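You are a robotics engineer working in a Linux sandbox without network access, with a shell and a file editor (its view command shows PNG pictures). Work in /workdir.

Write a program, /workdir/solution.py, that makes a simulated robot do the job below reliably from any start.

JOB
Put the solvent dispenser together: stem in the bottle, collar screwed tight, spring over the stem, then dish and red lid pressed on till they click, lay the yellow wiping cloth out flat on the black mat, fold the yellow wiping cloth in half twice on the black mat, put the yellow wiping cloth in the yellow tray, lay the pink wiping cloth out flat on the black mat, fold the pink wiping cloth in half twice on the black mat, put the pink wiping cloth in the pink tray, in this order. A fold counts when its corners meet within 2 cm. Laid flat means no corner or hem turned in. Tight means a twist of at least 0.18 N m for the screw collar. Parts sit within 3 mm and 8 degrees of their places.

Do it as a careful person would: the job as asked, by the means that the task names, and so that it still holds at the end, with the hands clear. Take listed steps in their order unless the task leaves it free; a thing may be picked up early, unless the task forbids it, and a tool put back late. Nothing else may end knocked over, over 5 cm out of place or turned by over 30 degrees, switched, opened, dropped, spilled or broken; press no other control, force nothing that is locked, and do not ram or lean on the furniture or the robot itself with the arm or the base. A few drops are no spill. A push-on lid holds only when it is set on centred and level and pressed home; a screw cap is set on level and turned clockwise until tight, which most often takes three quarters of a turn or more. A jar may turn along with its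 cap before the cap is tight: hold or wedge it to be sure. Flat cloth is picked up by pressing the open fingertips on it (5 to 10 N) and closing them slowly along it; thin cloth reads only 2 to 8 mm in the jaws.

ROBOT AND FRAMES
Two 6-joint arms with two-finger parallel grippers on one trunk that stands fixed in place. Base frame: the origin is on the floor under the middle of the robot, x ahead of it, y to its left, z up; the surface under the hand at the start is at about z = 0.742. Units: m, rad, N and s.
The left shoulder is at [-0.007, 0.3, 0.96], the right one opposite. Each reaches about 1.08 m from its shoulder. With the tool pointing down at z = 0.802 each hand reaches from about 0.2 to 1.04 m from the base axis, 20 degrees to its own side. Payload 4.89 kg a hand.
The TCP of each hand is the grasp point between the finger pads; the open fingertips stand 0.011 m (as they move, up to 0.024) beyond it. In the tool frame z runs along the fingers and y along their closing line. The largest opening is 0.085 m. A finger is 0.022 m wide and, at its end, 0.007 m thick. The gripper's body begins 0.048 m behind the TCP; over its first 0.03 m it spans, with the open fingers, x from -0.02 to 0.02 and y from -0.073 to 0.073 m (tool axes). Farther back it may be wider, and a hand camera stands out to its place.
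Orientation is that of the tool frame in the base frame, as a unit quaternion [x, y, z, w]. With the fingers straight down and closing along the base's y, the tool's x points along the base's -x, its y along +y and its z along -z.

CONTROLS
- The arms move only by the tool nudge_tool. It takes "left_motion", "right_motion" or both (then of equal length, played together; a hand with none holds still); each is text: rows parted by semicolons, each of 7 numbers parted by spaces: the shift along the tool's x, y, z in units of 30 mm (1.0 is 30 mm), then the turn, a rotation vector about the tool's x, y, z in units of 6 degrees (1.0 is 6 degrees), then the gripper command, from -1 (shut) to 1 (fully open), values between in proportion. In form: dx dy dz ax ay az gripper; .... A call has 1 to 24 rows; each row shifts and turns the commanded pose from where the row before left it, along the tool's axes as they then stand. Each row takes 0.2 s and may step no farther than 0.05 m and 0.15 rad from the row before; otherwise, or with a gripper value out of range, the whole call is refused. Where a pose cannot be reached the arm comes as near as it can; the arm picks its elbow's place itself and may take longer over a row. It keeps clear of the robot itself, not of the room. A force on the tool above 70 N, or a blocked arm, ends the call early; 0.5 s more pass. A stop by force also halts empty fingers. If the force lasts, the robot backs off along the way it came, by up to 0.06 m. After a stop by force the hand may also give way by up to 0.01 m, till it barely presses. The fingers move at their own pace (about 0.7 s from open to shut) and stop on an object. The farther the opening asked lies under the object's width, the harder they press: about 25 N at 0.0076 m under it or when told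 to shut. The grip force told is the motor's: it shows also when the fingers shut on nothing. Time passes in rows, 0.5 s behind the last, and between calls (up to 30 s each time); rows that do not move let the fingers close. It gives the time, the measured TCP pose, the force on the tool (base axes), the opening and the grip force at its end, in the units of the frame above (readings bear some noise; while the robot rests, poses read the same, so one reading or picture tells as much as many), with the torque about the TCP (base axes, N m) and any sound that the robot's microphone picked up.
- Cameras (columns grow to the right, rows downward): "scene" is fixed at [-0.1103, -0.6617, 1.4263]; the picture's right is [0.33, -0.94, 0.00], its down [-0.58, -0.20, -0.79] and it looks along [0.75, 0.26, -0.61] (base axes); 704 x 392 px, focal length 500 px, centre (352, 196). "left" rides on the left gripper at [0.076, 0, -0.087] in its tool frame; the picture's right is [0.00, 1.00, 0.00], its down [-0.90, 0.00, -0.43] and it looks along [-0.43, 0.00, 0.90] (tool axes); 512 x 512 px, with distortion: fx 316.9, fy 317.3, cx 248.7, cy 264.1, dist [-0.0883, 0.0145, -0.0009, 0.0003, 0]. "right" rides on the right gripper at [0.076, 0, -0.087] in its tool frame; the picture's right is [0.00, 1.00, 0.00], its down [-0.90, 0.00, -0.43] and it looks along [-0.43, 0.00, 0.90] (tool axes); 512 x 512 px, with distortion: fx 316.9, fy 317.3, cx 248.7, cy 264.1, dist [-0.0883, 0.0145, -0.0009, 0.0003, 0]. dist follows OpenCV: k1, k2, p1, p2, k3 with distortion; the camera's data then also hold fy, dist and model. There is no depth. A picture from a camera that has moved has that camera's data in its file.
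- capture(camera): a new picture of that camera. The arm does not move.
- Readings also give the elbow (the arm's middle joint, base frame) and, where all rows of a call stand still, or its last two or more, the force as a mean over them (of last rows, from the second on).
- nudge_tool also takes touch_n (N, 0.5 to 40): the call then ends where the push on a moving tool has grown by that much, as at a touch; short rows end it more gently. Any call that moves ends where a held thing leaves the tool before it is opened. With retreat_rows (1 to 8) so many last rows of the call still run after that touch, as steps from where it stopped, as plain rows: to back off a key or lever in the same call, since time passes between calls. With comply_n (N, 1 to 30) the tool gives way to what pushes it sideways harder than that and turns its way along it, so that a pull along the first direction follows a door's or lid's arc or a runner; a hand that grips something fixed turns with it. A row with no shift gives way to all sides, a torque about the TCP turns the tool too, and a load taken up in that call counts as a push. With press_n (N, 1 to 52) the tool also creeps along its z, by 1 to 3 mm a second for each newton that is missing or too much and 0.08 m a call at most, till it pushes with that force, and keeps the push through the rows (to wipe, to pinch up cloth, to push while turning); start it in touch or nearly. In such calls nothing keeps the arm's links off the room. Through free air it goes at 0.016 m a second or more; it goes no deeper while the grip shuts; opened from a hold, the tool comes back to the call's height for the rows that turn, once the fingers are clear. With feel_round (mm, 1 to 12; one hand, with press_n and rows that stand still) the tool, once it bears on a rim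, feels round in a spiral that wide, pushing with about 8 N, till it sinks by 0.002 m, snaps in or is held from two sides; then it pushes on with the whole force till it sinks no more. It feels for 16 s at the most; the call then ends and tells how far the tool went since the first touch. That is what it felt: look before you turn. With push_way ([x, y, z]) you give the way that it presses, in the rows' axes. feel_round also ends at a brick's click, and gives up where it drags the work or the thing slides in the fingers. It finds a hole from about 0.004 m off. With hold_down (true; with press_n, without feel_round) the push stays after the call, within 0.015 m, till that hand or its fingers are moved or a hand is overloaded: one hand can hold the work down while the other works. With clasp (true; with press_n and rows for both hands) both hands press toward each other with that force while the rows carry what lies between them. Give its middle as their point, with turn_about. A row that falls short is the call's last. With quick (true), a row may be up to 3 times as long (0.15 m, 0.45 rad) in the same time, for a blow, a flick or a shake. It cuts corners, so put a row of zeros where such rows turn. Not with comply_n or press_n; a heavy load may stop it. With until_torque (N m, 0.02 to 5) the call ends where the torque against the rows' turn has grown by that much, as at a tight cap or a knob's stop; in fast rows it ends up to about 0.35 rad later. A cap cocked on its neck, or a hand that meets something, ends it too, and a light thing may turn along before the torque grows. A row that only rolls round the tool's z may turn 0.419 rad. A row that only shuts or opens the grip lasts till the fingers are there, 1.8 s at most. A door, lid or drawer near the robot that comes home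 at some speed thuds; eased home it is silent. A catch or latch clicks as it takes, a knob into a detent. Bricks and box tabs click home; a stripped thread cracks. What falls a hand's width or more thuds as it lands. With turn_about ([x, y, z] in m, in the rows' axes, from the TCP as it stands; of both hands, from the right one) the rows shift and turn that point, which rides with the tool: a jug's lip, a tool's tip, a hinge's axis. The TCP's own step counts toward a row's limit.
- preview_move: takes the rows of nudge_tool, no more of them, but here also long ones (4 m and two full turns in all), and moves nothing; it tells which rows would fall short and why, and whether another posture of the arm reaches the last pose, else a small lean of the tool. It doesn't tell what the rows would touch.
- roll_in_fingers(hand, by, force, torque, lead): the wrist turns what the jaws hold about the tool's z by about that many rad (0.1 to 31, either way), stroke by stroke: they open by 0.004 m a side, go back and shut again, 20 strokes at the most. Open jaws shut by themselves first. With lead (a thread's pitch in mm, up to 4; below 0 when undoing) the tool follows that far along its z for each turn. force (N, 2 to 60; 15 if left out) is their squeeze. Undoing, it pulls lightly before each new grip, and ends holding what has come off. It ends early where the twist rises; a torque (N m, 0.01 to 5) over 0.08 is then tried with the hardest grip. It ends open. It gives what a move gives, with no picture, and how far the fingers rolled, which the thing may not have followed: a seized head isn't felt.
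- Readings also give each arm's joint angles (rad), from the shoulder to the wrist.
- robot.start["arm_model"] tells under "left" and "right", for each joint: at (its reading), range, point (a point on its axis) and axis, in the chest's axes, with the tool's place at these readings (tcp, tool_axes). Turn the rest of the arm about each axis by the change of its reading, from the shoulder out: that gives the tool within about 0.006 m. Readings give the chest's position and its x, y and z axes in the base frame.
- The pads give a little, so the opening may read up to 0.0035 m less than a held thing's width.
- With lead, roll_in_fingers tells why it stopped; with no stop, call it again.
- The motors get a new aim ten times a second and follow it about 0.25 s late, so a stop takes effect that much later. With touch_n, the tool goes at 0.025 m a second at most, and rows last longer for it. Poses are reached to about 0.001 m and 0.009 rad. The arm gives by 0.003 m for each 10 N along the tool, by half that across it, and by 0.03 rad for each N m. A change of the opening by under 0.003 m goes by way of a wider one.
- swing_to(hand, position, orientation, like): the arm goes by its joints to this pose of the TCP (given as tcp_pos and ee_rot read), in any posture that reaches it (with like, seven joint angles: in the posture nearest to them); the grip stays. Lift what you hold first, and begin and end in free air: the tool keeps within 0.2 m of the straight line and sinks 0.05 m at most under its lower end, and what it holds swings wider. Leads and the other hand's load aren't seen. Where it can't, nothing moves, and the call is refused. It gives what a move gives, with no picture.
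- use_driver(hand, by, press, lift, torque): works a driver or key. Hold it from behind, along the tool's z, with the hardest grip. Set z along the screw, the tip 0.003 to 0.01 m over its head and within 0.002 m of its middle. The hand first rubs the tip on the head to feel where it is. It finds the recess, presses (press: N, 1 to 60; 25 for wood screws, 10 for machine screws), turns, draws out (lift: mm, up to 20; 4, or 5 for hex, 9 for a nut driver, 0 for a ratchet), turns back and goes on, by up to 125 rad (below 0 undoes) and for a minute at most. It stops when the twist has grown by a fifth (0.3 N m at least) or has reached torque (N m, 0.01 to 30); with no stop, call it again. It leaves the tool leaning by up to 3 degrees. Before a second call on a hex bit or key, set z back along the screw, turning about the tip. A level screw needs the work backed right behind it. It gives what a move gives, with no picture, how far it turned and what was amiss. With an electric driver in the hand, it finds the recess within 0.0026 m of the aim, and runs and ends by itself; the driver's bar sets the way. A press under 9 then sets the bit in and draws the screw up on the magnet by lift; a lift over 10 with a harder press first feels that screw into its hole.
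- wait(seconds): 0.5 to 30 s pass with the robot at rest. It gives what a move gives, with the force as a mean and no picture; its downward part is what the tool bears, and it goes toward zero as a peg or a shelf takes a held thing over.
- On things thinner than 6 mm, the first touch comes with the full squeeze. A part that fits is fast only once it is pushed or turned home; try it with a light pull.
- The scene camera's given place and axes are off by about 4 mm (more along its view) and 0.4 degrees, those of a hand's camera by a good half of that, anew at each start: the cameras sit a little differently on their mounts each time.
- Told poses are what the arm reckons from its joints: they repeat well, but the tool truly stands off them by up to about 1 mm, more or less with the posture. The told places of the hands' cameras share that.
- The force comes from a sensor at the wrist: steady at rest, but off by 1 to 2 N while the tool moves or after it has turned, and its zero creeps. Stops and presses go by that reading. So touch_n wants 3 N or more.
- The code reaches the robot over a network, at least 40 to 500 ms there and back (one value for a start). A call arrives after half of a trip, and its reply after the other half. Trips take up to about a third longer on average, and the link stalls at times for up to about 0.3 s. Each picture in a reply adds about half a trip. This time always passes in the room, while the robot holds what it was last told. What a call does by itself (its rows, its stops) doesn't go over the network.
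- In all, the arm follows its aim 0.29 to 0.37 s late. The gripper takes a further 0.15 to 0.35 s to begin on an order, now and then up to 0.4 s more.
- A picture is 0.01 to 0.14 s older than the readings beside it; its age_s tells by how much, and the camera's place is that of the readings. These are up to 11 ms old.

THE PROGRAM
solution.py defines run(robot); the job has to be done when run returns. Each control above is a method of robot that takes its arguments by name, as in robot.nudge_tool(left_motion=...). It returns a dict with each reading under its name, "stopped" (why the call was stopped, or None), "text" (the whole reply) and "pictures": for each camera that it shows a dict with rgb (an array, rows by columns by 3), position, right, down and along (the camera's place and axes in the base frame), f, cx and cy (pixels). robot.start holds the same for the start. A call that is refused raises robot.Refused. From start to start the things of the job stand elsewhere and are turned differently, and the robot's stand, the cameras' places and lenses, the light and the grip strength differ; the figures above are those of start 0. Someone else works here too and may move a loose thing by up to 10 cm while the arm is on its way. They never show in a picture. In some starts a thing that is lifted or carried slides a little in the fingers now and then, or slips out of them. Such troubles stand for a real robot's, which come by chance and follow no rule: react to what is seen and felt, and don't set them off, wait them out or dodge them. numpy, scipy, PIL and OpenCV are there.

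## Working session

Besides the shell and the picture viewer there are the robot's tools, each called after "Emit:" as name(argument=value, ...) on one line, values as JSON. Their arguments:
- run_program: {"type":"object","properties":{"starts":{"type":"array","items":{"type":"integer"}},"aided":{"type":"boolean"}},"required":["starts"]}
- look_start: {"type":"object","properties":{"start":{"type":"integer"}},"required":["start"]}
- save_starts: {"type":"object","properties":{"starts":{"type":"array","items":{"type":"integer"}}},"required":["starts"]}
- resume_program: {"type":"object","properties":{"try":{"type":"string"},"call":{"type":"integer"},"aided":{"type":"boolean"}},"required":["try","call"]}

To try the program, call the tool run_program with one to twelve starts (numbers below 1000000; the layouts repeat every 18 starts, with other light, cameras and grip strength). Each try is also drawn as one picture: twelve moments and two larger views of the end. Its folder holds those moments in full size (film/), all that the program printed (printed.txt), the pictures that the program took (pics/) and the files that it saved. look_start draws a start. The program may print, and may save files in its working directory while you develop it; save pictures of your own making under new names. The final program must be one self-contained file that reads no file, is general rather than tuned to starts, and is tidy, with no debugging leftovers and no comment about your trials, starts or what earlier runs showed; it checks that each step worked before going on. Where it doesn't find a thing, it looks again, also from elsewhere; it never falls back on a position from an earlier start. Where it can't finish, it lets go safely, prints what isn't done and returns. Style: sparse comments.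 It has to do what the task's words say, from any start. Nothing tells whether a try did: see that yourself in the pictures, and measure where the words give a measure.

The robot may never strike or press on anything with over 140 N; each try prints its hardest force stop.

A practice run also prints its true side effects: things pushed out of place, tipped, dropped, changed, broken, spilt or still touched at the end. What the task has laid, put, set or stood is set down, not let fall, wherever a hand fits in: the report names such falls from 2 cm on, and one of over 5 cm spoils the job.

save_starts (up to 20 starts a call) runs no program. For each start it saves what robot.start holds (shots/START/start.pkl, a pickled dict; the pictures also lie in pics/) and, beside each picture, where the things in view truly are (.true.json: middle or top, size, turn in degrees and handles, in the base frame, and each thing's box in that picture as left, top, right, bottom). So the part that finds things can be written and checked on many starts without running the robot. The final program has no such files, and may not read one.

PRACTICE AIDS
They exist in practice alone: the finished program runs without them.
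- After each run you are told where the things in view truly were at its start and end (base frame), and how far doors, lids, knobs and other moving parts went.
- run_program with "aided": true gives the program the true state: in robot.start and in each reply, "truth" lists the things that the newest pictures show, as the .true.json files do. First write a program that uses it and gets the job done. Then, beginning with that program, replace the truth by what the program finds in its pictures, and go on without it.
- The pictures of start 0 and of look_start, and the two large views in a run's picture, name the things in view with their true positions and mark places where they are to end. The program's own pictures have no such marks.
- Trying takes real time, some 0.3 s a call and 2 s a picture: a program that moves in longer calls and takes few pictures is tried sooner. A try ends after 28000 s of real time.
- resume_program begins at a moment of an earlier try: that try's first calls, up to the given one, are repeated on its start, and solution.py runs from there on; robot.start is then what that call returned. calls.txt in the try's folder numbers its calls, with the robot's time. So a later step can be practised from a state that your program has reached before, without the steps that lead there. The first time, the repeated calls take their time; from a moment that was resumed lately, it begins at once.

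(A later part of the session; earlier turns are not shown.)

Emit:
run_program(starts=[1059,1060,1061,1062,1063,1064,1065,1066,1067,1068,1069,1070], aided=true)

```text
start 1059: the program ran to its end; ended at 1228 s after 632 calls; force stops 0; side effects: none; picture: runs/049_start1059/film.png
truly, at the start (base frame, m): pump stem middle [0.95, -0.528, 0.751], turned 20.0 degrees; bronze spring middle [0.947, -0.264, 0.748], turned 61.0 degrees; screw collar middle [0.701, -0.339, 0.751], turned -132.0 degrees; steel dish middle [0.968, -0.388, 0.749], turned 108.0 degrees; red dust lid middle [0.938, -0.144, 0.748], turned 168.0 degrees; yellow wiping cloth middle [0.583, -0.073, 0.759], its own corners [[0.542, 0.02, 0.743], [0.521, -0.088, 0.741], [0.52, -0.124, 0.744], [0.708, -0.033, 0.741]], 31% lying open; black mat top [0.65, -0.385, 0.742], turned -90.0 degrees; yellow tray top [0.585, -0.675, 0.744], turned -90.0 degrees; pink wiping cloth middle [0.84, -0.13, 0.76], its own corners [[0.828, -0.137, 0.741], [0.889, -0.222, 0.754], [0.812, -0.146, 0.797], [0.873, -0.043, 0.741]], 26% lying open; pink tray top [0.8, -0.675, 0.744], turned -90.0 degrees; mist hood middle [0.595, 0.178, 0.765], turned -90.0 degrees; brass thumb nut middle [0.595, 0.117, 0.748], turned -90.0 degrees; mist hood middle [0.657, 0.178, 0.765], turned -90.0 degrees; brass thumb nut middle [0.657, 0.117, 0.748], turned -90.0 degrees; mist hood middle [0.595, 0.24, 0.765], turned -90.0 degrees; mist hood middle [0.657, 0.24, 0.765], turned -90.0 degrees
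truly, at the end (base frame, m): pump stem middle [0.894, -0.385, 0.807], turned -101.0 degrees; bronze spring middle [0.894, -0.385, 0.846], turned 61.0 degrees; screw collar middle [0.893, -0.385, 0.829], turned 53.0 degrees; steel dish middle [0.894, -0.385, 0.866], turned -101.0 degrees; red dust lid middle [0.894, -0.385, 0.871], turned 168.0 degrees; yellow wiping cloth middle [0.586, -0.67, 0.748], its own corners [[0.646, -0.612, 0.754], [0.648, -0.6, 0.745], [0.647, -0.598, 0.747], [0.646, -0.596, 0.748]], 26% lying open; black mat top [0.65, -0.385, 0.742], turned -90.0 degrees; yellow tray top [0.585, -0.675, 0.744], turned -90.0 degrees; pink wiping cloth middle [0.628, -0.383, 0.745], its own corners [[0.768, -0.512, 0.747], [0.497, -0.514, 0.743], [0.505, -0.26, 0.743], [0.756, -0.237, 0.748]], 93% lying open; pink tray top [0.8, -0.675, 0.744], turned -90.0 degrees; mist hood middle [0.595, 0.178, 0.765], turned -90.0 degrees; brass thumb nut middle [0.595, 0.117, 0.748], turned -90.0 degrees; mist hood middle [0.657, 0.178, 0.765], turned -90.0 degrees; yellow tray middle [0.585, -0.675, 0.755], turned -90.0 degrees; brass thumb nut middle [0.657, 0.117, 0.748], turned -90.0 degrees; red link plug middle [0.72, 0.18, 0.752], turned -90.0 degrees
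truly, parts that move: second left small parts cabinet drawer slides from 0 (shut) to 125 (open) mm: 0 at the start, 0 to 0 on the way, 0 at the end
Not done: the pink cloth, because there were too many attempts.

start 1060: the program ran to its end; ended at 708 s after 382 calls; force stops 0; side effects: none; picture: runs/049_start1060/film.png
truly, at the start (base frame, m): pump stem middle [0.854, -0.094, 0.751], turned 73.0 degrees; bronze spring middle [0.636, -0.436, 0.75], turned -72.0 degrees; screw collar middle [0.89, -0.275, 0.749], turned -57.0 degrees; steel dish middle [0.833, -0.473, 0.749], turned 1.0 degrees; red dust lid middle [0.596, -0.332, 0.75], turned 159.0 degrees; yellow wiping cloth middle [0.474, -0.085, 0.759], its own corners [[0.424, 0.01, 0.741], [0.405, -0.097, 0.741], [0.416, -0.129, 0.746], [0.61, -0.068, 0.741]], 33% lying open; black mat top [0.55, -0.385, 0.742], turned -90.0 degrees; yellow tray top [0.49, -0.689, 0.744], turned -93.0 degrees; pink wiping cloth middle [0.71, -0.056, 0.76], its own corners [[0.725, -0.058, 0.741], [0.709, -0.159, 0.753], [0.675, -0.044, 0.793], [0.741, 0.047, 0.741]], 28% lying open; pink tray top [0.737, -0.678, 0.744], turned -92.0 degrees; yellow tray middle [0.49, -0.689, 0.755], turned -93.0 degrees; brass thumb nut middle [0.557, 0.117, 0.748], turned -90.0 degrees; brass thumb nut middle [0.495, 0.117, 0.748], turned -90.0 degrees; mist hood middle [0.557, 0.178, 0.765], turned -90.0 degrees; mist hood middle [0.495, 0.178, 0.765], turned -90.0 degrees; blue battery cell middle [0.7, 0.114, 0.753], turned -90.0 degrees
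truly, at the end (base frame, m): bronze spring middle [0.792, -0.392, 0.846], turned -76.0 degrees; screw collar middle [0.792, -0.391, 0.829], turned -163.0 degrees; steel dish middle [0.791, -0.391, 0.866], turned 14.0 degrees; red dust lid middle [0.791, -0.391, 0.871], turned 159.0 degrees; yellow wiping cloth middle [0.483, -0.692, 0.748], its own corners [[0.544, -0.633, 0.753], [0.54, -0.62, 0.758], [0.546, -0.621, 0.747], [0.543, -0.623, 0.745]], 26% lying open; black mat top [0.55, -0.385, 0.742], turned -90.0 degrees; yellow tray top [0.49, -0.689, 0.744], turned -93.0 degrees; pink wiping cloth middle [0.731, -0.68, 0.749], its own corners [[0.799, -0.62, 0.748], [0.797, -0.609, 0.754], [0.793, -0.619, 0.754], [0.798, -0.623, 0.745]], 26% lying open; pink tray top [0.737, -0.678, 0.744], turned -92.0 degrees; yellow tray middle [0.49, -0.689, 0.755], turned -93.0 degrees; pink tray middle [0.737, -0.678, 0.755], turned -92.0 degrees
truly, parts that move: bottom left small parts cabinet drawer slides from 0 (shut) to 125 (open) mm: 0 at the start, 0 to 0 on the way, 0 at the end; third left small parts cabinet drawer slides from 0 (shut) to 125 (open) mm: 0 at the start, 0 to 0 on the way, 0 at the end; second left small parts cabinet drawer slides from 0 (shut) to 125 (open) mm: 0 at the start, 0 to 0 on the way, 0 at the end

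start 1061: the program ran to its end; ended at 1224 s after 654 calls; force stops 0; side effects: none; picture: runs/049_start1061/film.png
truly, at the start (base frame, m): pump stem middle [0.817, -0.562, 0.751], turned -87.0 degrees; bronze spring middle [0.646, -0.609, 0.75], turned -8.0 degrees; screw collar middle [0.89, -0.396, 0.749], turned 42.0 degrees; steel dish middle [0.581, -0.414, 0.751], turned -16.0 degrees; red dust lid middle [0.626, -0.521, 0.75], turned -3.0 degrees; yellow wiping cloth middle [0.476, -0.198, 0.756], its own corners [[0.4, -0.097, 0.741], [0.411, -0.216, 0.741], [0.428, -0.259, 0.761], [0.605, -0.145, 0.741]], 35% lying open; black mat top [0.55, -0.485, 0.742], turned -90.0 degrees; yellow tray top [0.484, -0.775, 0.744], turned -93.0 degrees; pink wiping cloth middle [0.737, -0.158, 0.757], its own corners [[0.73, -0.154, 0.741], [0.735, -0.26, 0.779], [0.706, -0.153, 0.781], [0.791, -0.094, 0.741]], 27% lying open; pink tray top [0.722, -0.776, 0.744], turned -82.0 degrees; mist hood middle [0.557, 0.078, 0.765], turned -90.0 degrees; brass thumb nut middle [0.557, 0.017, 0.748], turned -90.0 degrees; mist hood middle [0.495, 0.078, 0.765], turned -90.0 degrees; brass thumb nut middle [0.495, 0.017, 0.748], turned -90.0 degrees; red link plug middle [0.62, 0.08, 0.752], turned -90.0 degrees; mist hood middle [0.557, 0.14, 0.765], turned -90.0 degrees
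truly, at the end (base frame, m): bronze spring middle [0.79, -0.483, 0.846], turned -12.0 degrees; screw collar middle [0.791, -0.484, 0.829], turned -70.0 degrees; steel dish middle [0.791, -0.484, 0.866], turned -16.0 degrees; red dust lid middle [0.791, -0.484, 0.871], turned -3.0 degrees; yellow wiping cloth middle [0.483, -0.807, 0.749], its own corners [[0.541, -0.738, 0.753], [0.531, -0.731, 0.745], [0.533, -0.729, 0.747], [0.535, -0.727, 0.748]], 27% lying open; black mat top [0.55, -0.485, 0.742], turned -90.0 degrees; yellow tray top [0.48, -0.801, 0.744], turned -84.0 degrees; pink wiping cloth middle [0.567, -0.511, 0.744], its own corners [[0.426, -0.378, 0.749], [0.698, -0.37, 0.748], [0.706, -0.644, 0.753], [0.453, -0.628, 0.743]], 98% lying open; pink tray top [0.722, -0.776, 0.744], turned -82.0 degrees; mist hood middle [0.495, 0.14, 0.765], turned -90.0 degrees; mist hood middle [0.495, 0.078, 0.765], turned -90.0 degrees; mist hood middle [0.557, 0.14, 0.765], turned -90.0 degrees; mist hood middle [0.557, 0.078, 0.765], turned -90.0 degrees; brass thumb nut middle [0.495, 0.017, 0.748], turned -90.0 degrees; brass thumb nut middle [0.557, 0.017, 0.748], turned -90.0 degrees; red link plug middle [0.62, 0.08, 0.752], turned -90.0 degrees
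Not done: the pink cloth, because there were too many attempts.

start 1062: the program ran to its end; ended at 1223 s after 706 calls; force stops 0; side effects: none; picture: runs/049_start1062/film.png
truly, at the start (base frame, m): pump stem middle [0.967, -0.609, 0.751], turned 172.0 degrees; bronze spring middle [0.89, -0.495, 0.748], turned 4.0 degrees; screw collar middle [0.825, -0.502, 0.749], turned 12.0 degrees; steel dish middle [0.868, -0.578, 0.749], turned 90.0 degrees; red dust lid middle [0.947, -0.46, 0.748], turned 152.0 degrees; yellow wiping cloth middle [0.534, -0.106, 0.755], its own corners [[0.466, -0.011, 0.74], [0.477, -0.12, 0.741], [0.483, -0.166, 0.755], [0.662, -0.058, 0.741]], 33% lying open; black mat top [0.6, -0.435, 0.742], turned -90.0 degrees; yellow tray top [0.517, -0.729, 0.744], turned -86.0 degrees; pink wiping cloth middle [0.79, -0.099, 0.758], its own corners [[0.779, -0.095, 0.741], [0.834, -0.173, 0.779], [0.75, -0.104, 0.774], [0.823, -0.014, 0.741]], 25% lying open; pink tray top [0.766, -0.727, 0.744], turned -90.0 degrees; brass thumb nut middle [0.545, 0.067, 0.748], turned -90.0 degrees; mist hood middle [0.545, 0.128, 0.765], turned -90.0 degrees; brass thumb nut middle [0.607, 0.067, 0.748], turned -90.0 degrees; mist hood middle [0.607, 0.128, 0.765], turned -90.0 degrees; mist hood middle [0.545, 0.19, 0.765], turned -90.0 degrees; mist hood middle [0.607, 0.19, 0.765], turned -90.0 degrees
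truly, at the end (base frame, m): bronze spring middle [0.844, -0.424, 0.846], turned -86.0 degrees; screw collar middle [0.844, -0.424, 0.829], turned 165.0 degrees; steel dish middle [0.845, -0.424, 0.866], turned 105.0 degrees; red dust lid middle [0.845, -0.424, 0.871], turned 142.0 degrees; yellow wiping cloth middle [0.522, -0.731, 0.748], its own corners [[0.581, -0.668, 0.756], [0.59, -0.669, 0.757], [0.582, -0.663, 0.749], [0.58, -0.664, 0.747]], 27% lying open; black mat top [0.6, -0.435, 0.742], turned -90.0 degrees; yellow tray top [0.517, -0.729, 0.744], turned -86.0 degrees; pink wiping cloth middle [0.613, -0.413, 0.744], its own corners [[0.474, -0.548, 0.748], [0.746, -0.546, 0.751], [0.754, -0.279, 0.748], [0.48, -0.285, 0.755]], 98% lying open; pink tray top [0.766, -0.727, 0.744], turned -90.0 degrees; yellow tray middle [0.517, -0.729, 0.755], turned -86.0 degrees; pink tray middle [0.766, -0.727, 0.755], turned -90.0 degrees
truly, parts that move: bottom left small parts cabinet drawer slides from 0 (shut) to 125 (open) mm: 0 at the start, 0 to 0 on the way, 0 at the end
Not done: the pink cloth, because there were too many attempts.

start 1063: the program ran to its end; ended at 1239 s after 650 calls; force stops 0; side effects: none; picture: runs/049_start1063/film.png
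truly, at the start (base frame, m): pump stem middle [0.771, -0.471, 0.751], turned 133.0 degrees; bronze spring middle [0.828, -0.275, 0.748], turned 158.0 degrees; screw collar middle [0.781, -0.147, 0.749], turned -117.0 degrees; steel dish middle [0.634, -0.402, 0.751], turned 28.0 degrees; red dust lid middle [0.896, -0.061, 0.748], turned 48.0 degrees; yellow wiping cloth middle [0.468, -0.056, 0.757], its own corners [[0.391, 0.037, 0.741], [0.408, -0.067, 0.741], [0.425, -0.113, 0.749], [0.597, -0.003, 0.741]], 33% lying open; black mat top [0.55, -0.335, 0.742], turned -90.0 degrees; yellow tray top [0.48, -0.623, 0.744], turned -98.0 degrees; pink wiping cloth middle [0.737, -0.014, 0.761], its own corners [[0.722, -0.013, 0.741], [0.788, -0.104, 0.754], [0.719, -0.009, 0.775], [0.736, 0.104, 0.741]], 28% lying open; pink tray top [0.699, -0.633, 0.744], turned -89.0 degrees; yellow tray middle [0.48, -0.623, 0.755], turned -98.0 degrees; brass thumb nut middle [0.557, 0.167, 0.748], turned -90.0 degrees; brass thumb nut middle [0.495, 0.167, 0.748], turned -90.0 degrees; mist hood middle [0.557, 0.228, 0.765], turned -90.0 degrees; mist hood middle [0.495, 0.228, 0.765], turned -90.0 degrees; blue battery cell middle [0.7, 0.164, 0.753], turned -90.0 degrees
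truly, at the end (base frame, m): bronze spring middle [0.792, -0.338, 0.846], turned -109.0 degrees; screw collar middle [0.793, -0.338, 0.829], turned -154.0 degrees; steel dish middle [0.793, -0.338, 0.866], turned 29.0 degrees; red dust lid middle [0.793, -0.338, 0.871], turned 49.0 degrees; yellow wiping cloth middle [0.494, -0.333, 0.746], its own corners [[0.476, -0.449, 0.743], [0.404, -0.193, 0.748], [0.639, -0.216, 0.746], [0.58, -0.485, 0.753]], 74% lying open; black mat top [0.55, -0.335, 0.742], turned -90.0 degrees; yellow tray top [0.481, -0.623, 0.744], turned -98.0 degrees; pink wiping cloth middle [0.737, -0.014, 0.761], its own corners [[0.722, -0.013, 0.741], [0.788, -0.104, 0.754], [0.719, -0.009, 0.775], [0.736, 0.104, 0.741]], 28% lying open; pink tray top [0.699, -0.633, 0.744], turned -89.0 degrees; brass thumb nut middle [0.495, 0.167, 0.748], turned -90.0 degrees; brass thumb nut middle [0.557, 0.167, 0.748], turned -90.0 degrees; yellow tray middle [0.481, -0.623, 0.755], turned -98.0 degrees; pink tray middle [0.699, -0.633, 0.755], turned -89.0 degrees; second left small parts cabinet drawer middle [0.156, -0.942, 1.075], slid to 0.0 (shut 0.0, open 0.125); third left small parts cabinet drawer middle [0.156, -0.942, 1.002], slid to 0.0 (shut 0.0, open 0.125); bottom left small parts cabinet drawer middle [0.156, -0.942, 0.929], slid to 0.0 (shut 0.0, open 0.125)
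truly, parts that move: bottom left small parts cabinet drawer slides from 0 (shut) to 125 (open) mm: 0 at the start, 0 to 0 on the way, 0 at the end; third left small parts cabinet drawer slides from 0 (shut) to 125 (open) mm: 0 at the start, 0 to 0 on the way, 0 at the end; second left small parts cabinet drawer slides from 0 (shut) to 125 (open) mm: 0 at the start, 0 to 0 on the way, 0 at the end
Not done: the yellow cloth, the pink cloth, because there were too many attempts.

start 1064: the program ran to its end; ended at 1027 s after 542 calls; force stops 0; side effects: none; picture: runs/049_start1064/film.png
truly, at the start (base frame, m): pump stem middle [0.82, -0.18, 0.751], turned -104.0 degrees; bronze spring middle [0.658, -0.367, 0.75], turned 87.0 degrees; screw collar middle [0.647, -0.287, 0.751], turned -83.0 degrees; steel dish middle [0.778, -0.498, 0.749], turned 168.0 degrees; red dust lid middle [0.89, -0.427, 0.748], turned -4.0 degrees; yellow wiping cloth middle [0.486, -0.091, 0.756], its own corners [[0.442, -0.006, 0.741], [0.424, -0.119, 0.741], [0.435, -0.161, 0.756], [0.616, -0.046, 0.741]], 34% lying open; black mat top [0.55, -0.385, 0.742], turned -90.0 degrees; yellow tray top [0.481, -0.678, 0.744], turned -96.0 degrees; pink wiping cloth middle [0.736, -0.08, 0.76], its own corners [[0.754, -0.104, 0.742], [0.727, -0.187, 0.764], [0.694, -0.107, 0.791], [0.793, 0.014, 0.741]], 27% lying open; pink tray top [0.729, -0.672, 0.744], turned -83.0 degrees; brass thumb nut middle [0.557, 0.117, 0.748], turned -90.0 degrees; brass thumb nut middle [0.495, 0.117, 0.748], turned -90.0 degrees; mist hood middle [0.557, 0.178, 0.765], turned -90.0 degrees; mist hood middle [0.495, 0.178, 0.765], turned -90.0 degrees; blue battery cell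 middle [0.7, 0.114, 0.753], turned -90.0 degrees; red link plug middle [0.62, 0.18, 0.752], turned -90.0 degrees
truly, at the end (base frame, m): pump stem middle [0.792, -0.387, 0.807], turned 19.0 degrees; bronze spring middle [0.792, -0.388, 0.846], turned 86.0 degrees; screw collar middle [0.792, -0.387, 0.829], turned -154.0 degrees; steel dish middle [0.792, -0.387, 0.866], turned 168.0 degrees; red dust lid middle [0.792, -0.387, 0.871], turned -18.0 degrees; yellow wiping cloth middle [0.48, -0.68, 0.749], its own corners [[0.547, -0.623, 0.752], [0.552, -0.627, 0.745], [0.554, -0.624, 0.747], [0.551, -0.621, 0.748]], 26% lying open; black mat top [0.55, -0.385, 0.742], turned -90.0 degrees; yellow tray top [0.481, -0.678, 0.744], turned -96.0 degrees; pink wiping cloth middle [0.729, -0.675, 0.749], its own corners [[0.788, -0.603, 0.747], [0.787, -0.608, 0.745], [0.783, -0.609, 0.753], [0.785, -0.598, 0.755]], 26% lying open; pink tray top [0.729, -0.672, 0.744], turned -83.0 degrees; mist hood middle [0.495, 0.178, 0.765], turned -90.0 degrees; mist hood middle [0.495, 0.24, 0.765], turned -90.0 degrees; mist hood middle [0.557, 0.178, 0.765], turned -90.0 degrees; brass thumb nut middle [0.495, 0.117, 0.748], turned -90.0 degrees; mist hood middle [0.557, 0.24, 0.765], turned -90.0 degrees; brass thumb nut middle [0.557, 0.117, 0.748], turned -90.0 degrees

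start 1065: the program ran to its end; ended at 1354 s after 720 calls; force stops 0; side effects: none; picture: runs/049_start1065/film.png
truly, at the start (base frame, m): pump stem middle [0.771, -0.502, 0.752], turned 81.0 degrees; bronze spring middle [0.71, -0.506, 0.75], turned 70.0 degrees; screw collar middle [0.655, -0.493, 0.751], turned 49.0 degrees; steel dish middle [0.646, -0.382, 0.751], turned 22.0 degrees; red dust lid middle [0.771, -0.255, 0.748], turned 107.0 degrees; yellow wiping cloth middle [0.489, -0.129, 0.756], its own corners [[0.428, -0.043, 0.741], [0.426, -0.151, 0.741], [0.443, -0.199, 0.743], [0.617, -0.082, 0.741]], 34% lying open; black mat top [0.55, -0.435, 0.742], turned -90.0 degrees; yellow tray top [0.476, -0.723, 0.744], turned -96.0 degrees; pink wiping cloth middle [0.786, -0.132, 0.759], its own corners [[0.776, -0.133, 0.741], [0.78, -0.226, 0.767], [0.746, -0.143, 0.788], [0.847, -0.064, 0.741]], 29% lying open; pink tray top [0.702, -0.721, 0.744], turned -93.0 degrees; yellow tray middle [0.476, -0.723, 0.755], turned -96.0 degrees; brass thumb nut middle [0.495, 0.067, 0.748], turned -90.0 degrees; mist hood middle [0.495, 0.128, 0.765], turned -90.0 degrees; pink tray middle [0.702, -0.721, 0.755], turned -93.0 degrees; brass thumb nut middle [0.557, 0.067, 0.748], turned -90.0 degrees; mist hood middle [0.557, 0.128, 0.765], turned -90.0 degrees
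truly, at the end (base frame, m): bronze spring middle [0.789, -0.437, 0.846], turned 72.0 degrees; screw collar middle [0.789, -0.436, 0.829], turned 98.0 degrees; steel dish middle [0.789, -0.436, 0.866], turned 22.0 degrees; red dust lid middle [0.789, -0.436, 0.871], turned -165.0 degrees; yellow wiping cloth middle [0.475, -0.717, 0.749], its own corners [[0.543, -0.65, 0.755], [0.543, -0.653, 0.747], [0.543, -0.655, 0.745], [0.543, -0.667, 0.756]], 26% lying open; black mat top [0.55, -0.435, 0.742], turned -90.0 degrees; yellow tray top [0.476, -0.723, 0.744], turned -96.0 degrees; pink wiping cloth middle [0.598, -0.38, 0.751], its own corners [[0.45, -0.397, 0.745], [0.62, -0.234, 0.742], [0.532, -0.391, 0.744], [0.617, -0.56, 0.763]], 53% lying open; pink tray top [0.702, -0.721, 0.744], turned -93.0 degrees; brass thumb nut middle [0.495, 0.067, 0.748], turned -90.0 degrees; yellow tray middle [0.476, -0.723, 0.755], turned -96.0 degrees; pink tray middle [0.702, -0.721, 0.755], turned -93.0 degrees
truly, parts that move: bottom left small parts cabinet drawer slides from 0 (shut) to 125 (open) mm: 0 at the start, 0 to 0 on the way, 0 at the end; third left small parts cabinet drawer slides from 0 (shut) to 125 (open) mm: 0 at the start, 0 to 0 on the way, 0 at the end; second left small parts cabinet drawer slides from 0 (shut) to 125 (open) mm: 0 at the start, 0 to 0 on the way, 0 at the end
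Not done: the pink cloth, because there were too many attempts.

start 1066: the program ran to its end; ended at 1289 s after 691 calls; force stops 1, the hardest at 70 N; side effects: none; picture: runs/049_start1066/film.png
truly, at the start (base frame, m): pump stem middle [0.768, -0.37, 0.754], turned -179.0 degrees; bronze spring middle [0.719, -0.361, 0.75], turned 130.0 degrees; screw collar middle [0.637, -0.442, 0.751], turned -100.0 degrees; steel dish middle [0.887, -0.528, 0.749], turned 13.0 degrees; red dust lid middle [0.823, -0.197, 0.748], turned 14.0 degrees; yellow wiping cloth middle [0.468, -0.192, 0.756], its own corners [[0.394, -0.116, 0.741], [0.417, -0.226, 0.741], [0.43, -0.264, 0.757], [0.573, -0.108, 0.741]], 33% lying open; black mat top [0.55, -0.485, 0.742], turned -90.0 degrees; yellow tray top [0.485, -0.78, 0.744], turned -88.0 degrees; pink wiping cloth middle [0.743, -0.138, 0.76], its own corners [[0.732, -0.13, 0.741], [0.76, -0.225, 0.777], [0.708, -0.154, 0.793], [0.781, -0.042, 0.741]], 27% lying open; pink tray top [0.742, -0.774, 0.744], turned -82.0 degrees; brass thumb nut middle [0.557, 0.017, 0.748], turned -90.0 degrees; mist hood middle [0.557, 0.078, 0.765], turned -90.0 degrees; brass thumb nut middle [0.495, 0.017, 0.748], turned -90.0 degrees; mist hood middle [0.495, 0.078, 0.765], turned -90.0 degrees; red link plug middle [0.62, 0.08, 0.752], turned -90.0 degrees; blue battery cell middle [0.7, 0.014, 0.753], turned -90.0 degrees
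truly, at the end (base frame, m): bronze spring middle [0.792, -0.475, 0.846], turned 132.0 degrees; screw collar middle [0.792, -0.475, 0.829], turned 77.0 degrees; steel dish middle [0.791, -0.476, 0.866], turned -2.0 degrees; red dust lid middle [0.791, -0.476, 0.871], turned 14.0 degrees; yellow wiping cloth middle [0.484, -0.776, 0.749], its own corners [[0.543, -0.705, 0.745], [0.545, -0.704, 0.749], [0.539, -0.698, 0.75], [0.545, -0.714, 0.752]], 26% lying open; black mat top [0.55, -0.485, 0.742], turned -90.0 degrees; yellow tray top [0.485, -0.78, 0.744], turned -88.0 degrees; pink wiping cloth middle [0.605, -0.442, 0.746], its own corners [[0.622, -0.246, 0.745], [0.564, -0.465, 0.743], [0.587, -0.609, 0.743], [0.443, -0.438, 0.746]], 67% lying open; pink tray top [0.742, -0.774, 0.744], turned -82.0 degrees; mist hood middle [0.557, 0.078, 0.765], turned -90.0 degrees; brass thumb nut middle [0.495, 0.017, 0.748], turned -90.0 degrees; brass thumb nut middle [0.557, 0.017, 0.748], turned -90.0 degrees; yellow tray middle [0.485, -0.78, 0.755], turned -88.0 degrees; blue battery cell middle [0.7, 0.014, 0.753], turned -90.0 degrees; pink tray middle [0.742, -0.774, 0.755], turned -82.0 degrees
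truly, parts that move: bottom left small parts cabinet drawer slides from 0 (shut) to 125 (open) mm: 0 at the start, 0 to 0 on the way, 0 at the end; third left small parts cabinet drawer slides from 0 (shut) to 125 (open) mm: 0 at the start, 0 to 0 on the way, 0 at the end; second left small parts cabinet drawer slides from 0 (shut) to 125 (open) mm: 0 at the start, 0 to 0 on the way, 0 at the end
Not done: the pink cloth, because there were too many attempts.

start 1067: the program ran to its end; ended at 917 s after 572 calls; force stops 0; side effects: none; picture: runs/049_start1067/film.png
truly, at the start (base frame, m): pump stem middle [0.905, -0.317, 0.751], turned 11.0 degrees; bronze spring middle [1.008, -0.358, 0.748], turned -126.0 degrees; screw collar middle [0.597, -0.391, 0.751], turned 171.0 degrees; steel dish middle [0.951, -0.497, 0.749], turned -122.0 degrees; red dust lid middle [0.87, -0.131, 0.748], turned 137.0 degrees; yellow wiping cloth middle [0.563, -0.063, 0.756], its own corners [[0.515, 0.022, 0.746], [0.502, -0.079, 0.741], [0.51, -0.123, 0.749], [0.693, -0.013, 0.741]], 34% lying open; black mat top [0.6, -0.335, 0.742], turned -90.0 degrees; yellow tray top [0.525, -0.622, 0.744], turned -96.0 degrees; pink wiping cloth middle [0.842, -0.015, 0.757], its own corners [[0.829, -0.017, 0.741], [0.853, -0.114, 0.756], [0.887, -0.075, 0.749], [0.899, 0.071, 0.741]], 35% lying open; pink tray top [0.754, -0.616, 0.744], turned -91.0 degrees; brass thumb nut middle [0.545, 0.167, 0.748], turned -90.0 degrees; brass thumb nut middle [0.607, 0.167, 0.748], turned -90.0 degrees; mist hood middle [0.545, 0.228, 0.765], turned -90.0 degrees; mist hood middle [0.607, 0.228, 0.765], turned -90.0 degrees; yellow tray middle [0.525, -0.622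, 0.755], turned -96.0 degrees; red link plug middle [0.67, 0.23, 0.752], turned -90.0 degrees
truly, at the end (base frame, m): pump stem middle [0.847, -0.319, 0.807], turned 60.0 degrees; bronze spring middle [0.846, -0.319, 0.846], turned -128.0 degrees; screw collar middle [0.847, -0.319, 0.829], turned 123.0 degrees; steel dish middle [0.847, -0.319, 0.866], turned -123.0 degrees; red dust lid middle [0.847, -0.319, 0.871], turned -178.0 degrees; yellow wiping cloth middle [0.527, -0.618, 0.749], its own corners [[0.588, -0.56, 0.757], [0.595, -0.557, 0.76], [0.603, -0.559, 0.747], [0.602, -0.564, 0.746]], 26% lying open; black mat top [0.6, -0.335, 0.742], turned -90.0 degrees; yellow tray top [0.525, -0.622, 0.744], turned -96.0 degrees; pink wiping cloth middle [0.842, -0.015, 0.757], its own corners [[0.829, -0.017, 0.741], [0.853, -0.114, 0.756], [0.887, -0.075, 0.749], [0.899, 0.071, 0.741]], 35% lying open; pink tray top [0.754, -0.616, 0.744], turned -91.0 degrees; yellow tray middle [0.525, -0.622, 0.755], turned -96.0 degrees; second left small parts cabinet drawer middle [0.206, -0.942, 1.075], slid to 0.0 (shut 0.0, open 0.125); third left small parts cabinet drawer middle [0.206, -0.942, 1.002], slid to 0.0 (shut 0.0, open 0.125); bottom left small parts cabinet drawer middle [0.206, -0.942, 0.929], slid to 0.0 (shut 0.0, open 0.125); pink tray middle [0.754, -0.616, 0.755], turned -91.0 degrees; bare battery cell middle [0.109, -0.898, 1.065], turned -180.0 degrees
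truly, parts that move: bottom left small parts cabinet drawer slides from 0 (shut) to 125 (open) mm: 0 at the start, 0 to 0 on the way, 0 at the end; third left small parts cabinet drawer slides from 0 (shut) to 125 (open) mm: 0 at the start, 0 to 0 on the way, 0 at the end; second left small parts cabinet drawer slides from 0 (shut) to 125 (open) mm: 0 at the start, 0 to 0 on the way, 0 at the end
Not done: the pink cloth, because a place is out of reach.

start 1068: the program ran to its end; ended at 1054 s after 518 calls; force stops 0; side effects: none; picture: runs/049_start1068/film.png
truly, at the start (base frame, m): pump stem middle [0.936, -0.264, 0.751], turned -98.0 degrees; bronze spring middle [0.628, -0.438, 0.75], turned -20.0 degrees; screw collar middle [0.825, -0.437, 0.749], turned 67.0 degrees; steel dish middle [0.937, -0.518, 0.749], turned 45.0 degrees; red dust lid middle [0.697, -0.155, 0.75], turned -55.0 degrees; yellow wiping cloth middle [0.55, -0.03, 0.758], its own corners [[0.464, 0.059, 0.741], [0.479, -0.054, 0.741], [0.494, -0.077, 0.765], [0.677, 0.015, 0.741]], 32% lying open; black mat top [0.6, -0.335, 0.742], turned -90.0 degrees; yellow tray top [0.517, -0.625, 0.744], turned -92.0 degrees; pink wiping cloth middle [0.781, 0.009, 0.76], its own corners [[0.787, 0.011, 0.741], [0.768, -0.086, 0.769], [0.735, 0.013, 0.797], [0.843, 0.09, 0.741]], 27% lying open; pink tray top [0.779, -0.626, 0.744], turned -81.0 degrees; yellow tray middle [0.517, -0.625, 0.755], turned -92.0 degrees; brass thumb nut middle [0.545, 0.167, 0.748], turned -90.0 degrees; mist hood middle [0.545, 0.228, 0.765], turned -90.0 degrees; brass thumb nut middle [0.607, 0.167, 0.748], turned -90.0 degrees; mist hood middle [0.607, 0.228, 0.765], turned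 -90.0 degrees
truly, at the end (base frame, m): pump stem middle [0.843, -0.335, 0.807], turned -97.0 degrees; bronze spring middle [0.842, -0.336, 0.846], turned -16.0 degrees; screw collar middle [0.843, -0.336, 0.829], turned -144.0 degrees; steel dish middle [0.843, -0.335, 0.866], turned 45.0 degrees; red dust lid middle [0.843, -0.335, 0.871], turned -47.0 degrees; yellow wiping cloth middle [0.522, -0.626, 0.749], its own corners [[0.588, -0.568, 0.753], [0.591, -0.568, 0.745], [0.591, -0.567, 0.747], [0.585, -0.555, 0.75]], 26% lying open; black mat top [0.6, -0.335, 0.742], turned -90.0 degrees; yellow tray top [0.517, -0.625, 0.744], turned -92.0 degrees; pink wiping cloth middle [0.777, -0.629, 0.749], its own corners [[0.826, -0.554, 0.747], [0.819, -0.543, 0.753], [0.823, -0.553, 0.758], [0.826, -0.555, 0.745]], 26% lying open; pink tray top [0.779, -0.626, 0.744], turned -81.0 degrees; mist hood middle [0.545, 0.228, 0.765], turned -90.0 degrees; brass thumb nut middle [0.545, 0.167, 0.748], turned -90.0 degrees; mist hood middle [0.607, 0.228, 0.765], turned -90.0 degrees; brass thumb nut middle [0.607, 0.167, 0.748], turned -90.0 degrees; yellow tray middle [0.517, -0.625, 0.755], turned -92.0 degrees; red link plug middle [0.67, 0.23, 0.752], turned -90.0 degrees

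start 1069: the program ran to its end; ended at 1258 s after 600 calls; force stops 0; side effects: none; picture: runs/049_start1069/film.png
truly, at the start (base frame, m): pump stem middle [0.819, -0.176, 0.751], turned -89.0 degrees; bronze spring middle [0.937, -0.271, 0.748], turned -88.0 degrees; screw collar middle [0.836, -0.568, 0.749], turned -179.0 degrees; steel dish middle [0.587, -0.328, 0.751], turned -18.0 degrees; red dust lid middle [0.935, -0.39, 0.748], turned 40.0 degrees; yellow wiping cloth middle [0.448, -0.085, 0.755], its own corners [[0.398, 0.0, 0.742], [0.382, -0.102, 0.741], [0.391, -0.149, 0.75], [0.576, -0.036, 0.741]], 34% lying open; black mat top [0.55, -0.385, 0.742], turned -90.0 degrees; yellow tray top [0.466, -0.68, 0.744], turned -90.0 degrees; pink wiping cloth middle [0.708, -0.101, 0.761], its own corners [[0.684, -0.092, 0.741], [0.714, -0.183, 0.764], [0.733, -0.14, 0.775], [0.756, 0.001, 0.741]], 27% lying open; pink tray top [0.697, -0.685, 0.744], turned -86.0 degrees; brass thumb nut middle [0.557, 0.117, 0.748], turned -90.0 degrees; brass thumb nut middle [0.495, 0.117, 0.748], turned -90.0 degrees; mist hood middle [0.557, 0.178, 0.765], turned -90.0 degrees; mist hood middle [0.495, 0.178, 0.765], turned -90.0 degrees; blue battery cell middle [0.7, 0.114, 0.753], turned -90.0 degrees; yellow tray middle [0.466, -0.68, 0.755], turned -90.0 degrees
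truly, at the end (base frame, m): pump stem middle [0.795, -0.388, 0.807], turned 23.0 degrees; bronze spring middle [0.794, -0.388, 0.846], turned -87.0 degrees; screw collar middle [0.795, -0.387, 0.829], turned 107.0 degrees; steel dish middle [0.795, -0.388, 0.866], turned -18.0 degrees; red dust lid middle [0.795, -0.388, 0.871], turned 54.0 degrees; yellow wiping cloth middle [0.468, -0.683, 0.748], its own corners [[0.533, -0.62, 0.758], [0.534, -0.618, 0.758], [0.531, -0.616, 0.747], [0.529, -0.619, 0.745]], 26% lying open; black mat top [0.55, -0.385, 0.742], turned -90.0 degrees; yellow tray top [0.466, -0.68, 0.744], turned -90.0 degrees; pink wiping cloth middle [0.506, -0.305, 0.748], its own corners [[0.552, -0.304, 0.776], [0.568, -0.249, 0.743], [0.57, -0.248, 0.748], [0.553, -0.239, 0.755]], 26% lying open; pink tray top [0.697, -0.685, 0.744], turned -86.0 degrees; yellow tray middle [0.466, -0.68, 0.755], turned -90.0 degrees; pink tray middle [0.697, -0.685, 0.755], turned -86.0 degrees
truly, parts that move: bottom left small parts cabinet drawer slides from 0 (shut) to 125 (open) mm: 0 at the start, 0 to 0 on the way, 0 at the end; third left small parts cabinet drawer slides from 0 (shut) to 125 (open) mm: 0 at the start, 0 to 0 on the way, 0 at the end; second left small parts cabinet drawer slides from 0 (shut) to 125 (open) mm: 0 at the start, 0 to 0 on the way, 0 at the end
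Not done: the pink cloth, because there were too many attempts.

start 1070: the program ran to its end; ended at 1244 s after 626 calls; force stops 0; side effects: none; picture: runs/049_start1070/film.png
truly, at the start (base frame, m): pump stem middle [0.902, -0.174, 0.751], turned -162.0 degrees; bronze spring middle [0.681, -0.325, 0.75], turned -69.0 degrees; screw collar middle [0.7, -0.475, 0.751], turned 87.0 degrees; steel dish middle [0.664, -0.397, 0.751], turned 22.0 degrees; red dust lid middle [0.99, -0.41, 0.748], turned 31.0 degrees; yellow wiping cloth middle [0.563, -0.063, 0.756], its own corners [[0.515, 0.022, 0.746], [0.502, -0.079, 0.741], [0.51, -0.123, 0.749], [0.693, -0.013, 0.741]], 34% lying open; black mat top [0.6, -0.335, 0.742], turned -90.0 degrees; yellow tray top [0.53, -0.643, 0.744], turned -90.0 degrees; pink wiping cloth middle [0.793, -0.013, 0.762], its own corners [[0.778, -0.011, 0.741], [0.822, -0.096, 0.767], [0.77, -0.019, 0.795], [0.824, 0.082, 0.741]], 24% lying open; pink tray top [0.776, -0.631, 0.744], turned -94.0 degrees; brass thumb nut middle [0.607, 0.167, 0.748], turned -90.0 degrees; brass thumb nut middle [0.545, 0.167, 0.748], turned -90.0 degrees; mist hood middle [0.607, 0.228, 0.765], turned -90.0 degrees; blue battery cell middle [0.75, 0.164, 0.753], turned -90.0 degrees; mist hood middle [0.545, 0.228, 0.765], turned -90.0 degrees; red link plug middle [0.67, 0.23, 0.752], turned -90.0 degrees
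truly, at the end (base frame, m): pump stem middle [0.837, -0.335, 0.807], turned 32.0 degrees; bronze spring middle [0.837, -0.334, 0.846], turned -70.0 degrees; screw collar middle [0.837, -0.335, 0.829], turned 17.0 degrees; steel dish middle [0.837, -0.335, 0.866], turned 22.0 degrees; red dust lid middle [0.837, -0.335, 0.871], turned 32.0 degrees; yellow wiping cloth middle [0.637, -0.294, 0.747], its own corners [[0.674, -0.115, 0.741], [0.488, -0.281, 0.743], [0.628, -0.463, 0.743], [0.572, -0.311, 0.744]], 60% lying open; black mat top [0.6, -0.335, 0.742], turned -90.0 degrees; yellow tray top [0.53, -0.644, 0.744], turned -90.0 degrees; pink wiping cloth middle [0.793, -0.013, 0.762], its own corners [[0.778, -0.011, 0.741], [0.822, -0.096, 0.767], [0.77, -0.019, 0.795], [0.824, 0.082, 0.741]], 24% lying open; pink tray top [0.776, -0.631, 0.744], turned -94.0 degrees; mist hood middle [0.545, 0.228, 0.765], turned -90.0 degrees; brass thumb nut middle [0.545, 0.167, 0.748], turned -90.0 degrees; mist hood middle [0.545, 0.29, 0.765], turned -90.0 degrees; mist hood middle [0.607, 0.228, 0.765], turned -90.0 degrees; brass thumb nut middle [0.607, 0.167, 0.748], turned -90.0 degrees; yellow tray middle [0.53, -0.644, 0.755], turned -90.0 degrees
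Not done: the yellow cloth, the pink cloth, because there were too many attempts.
```

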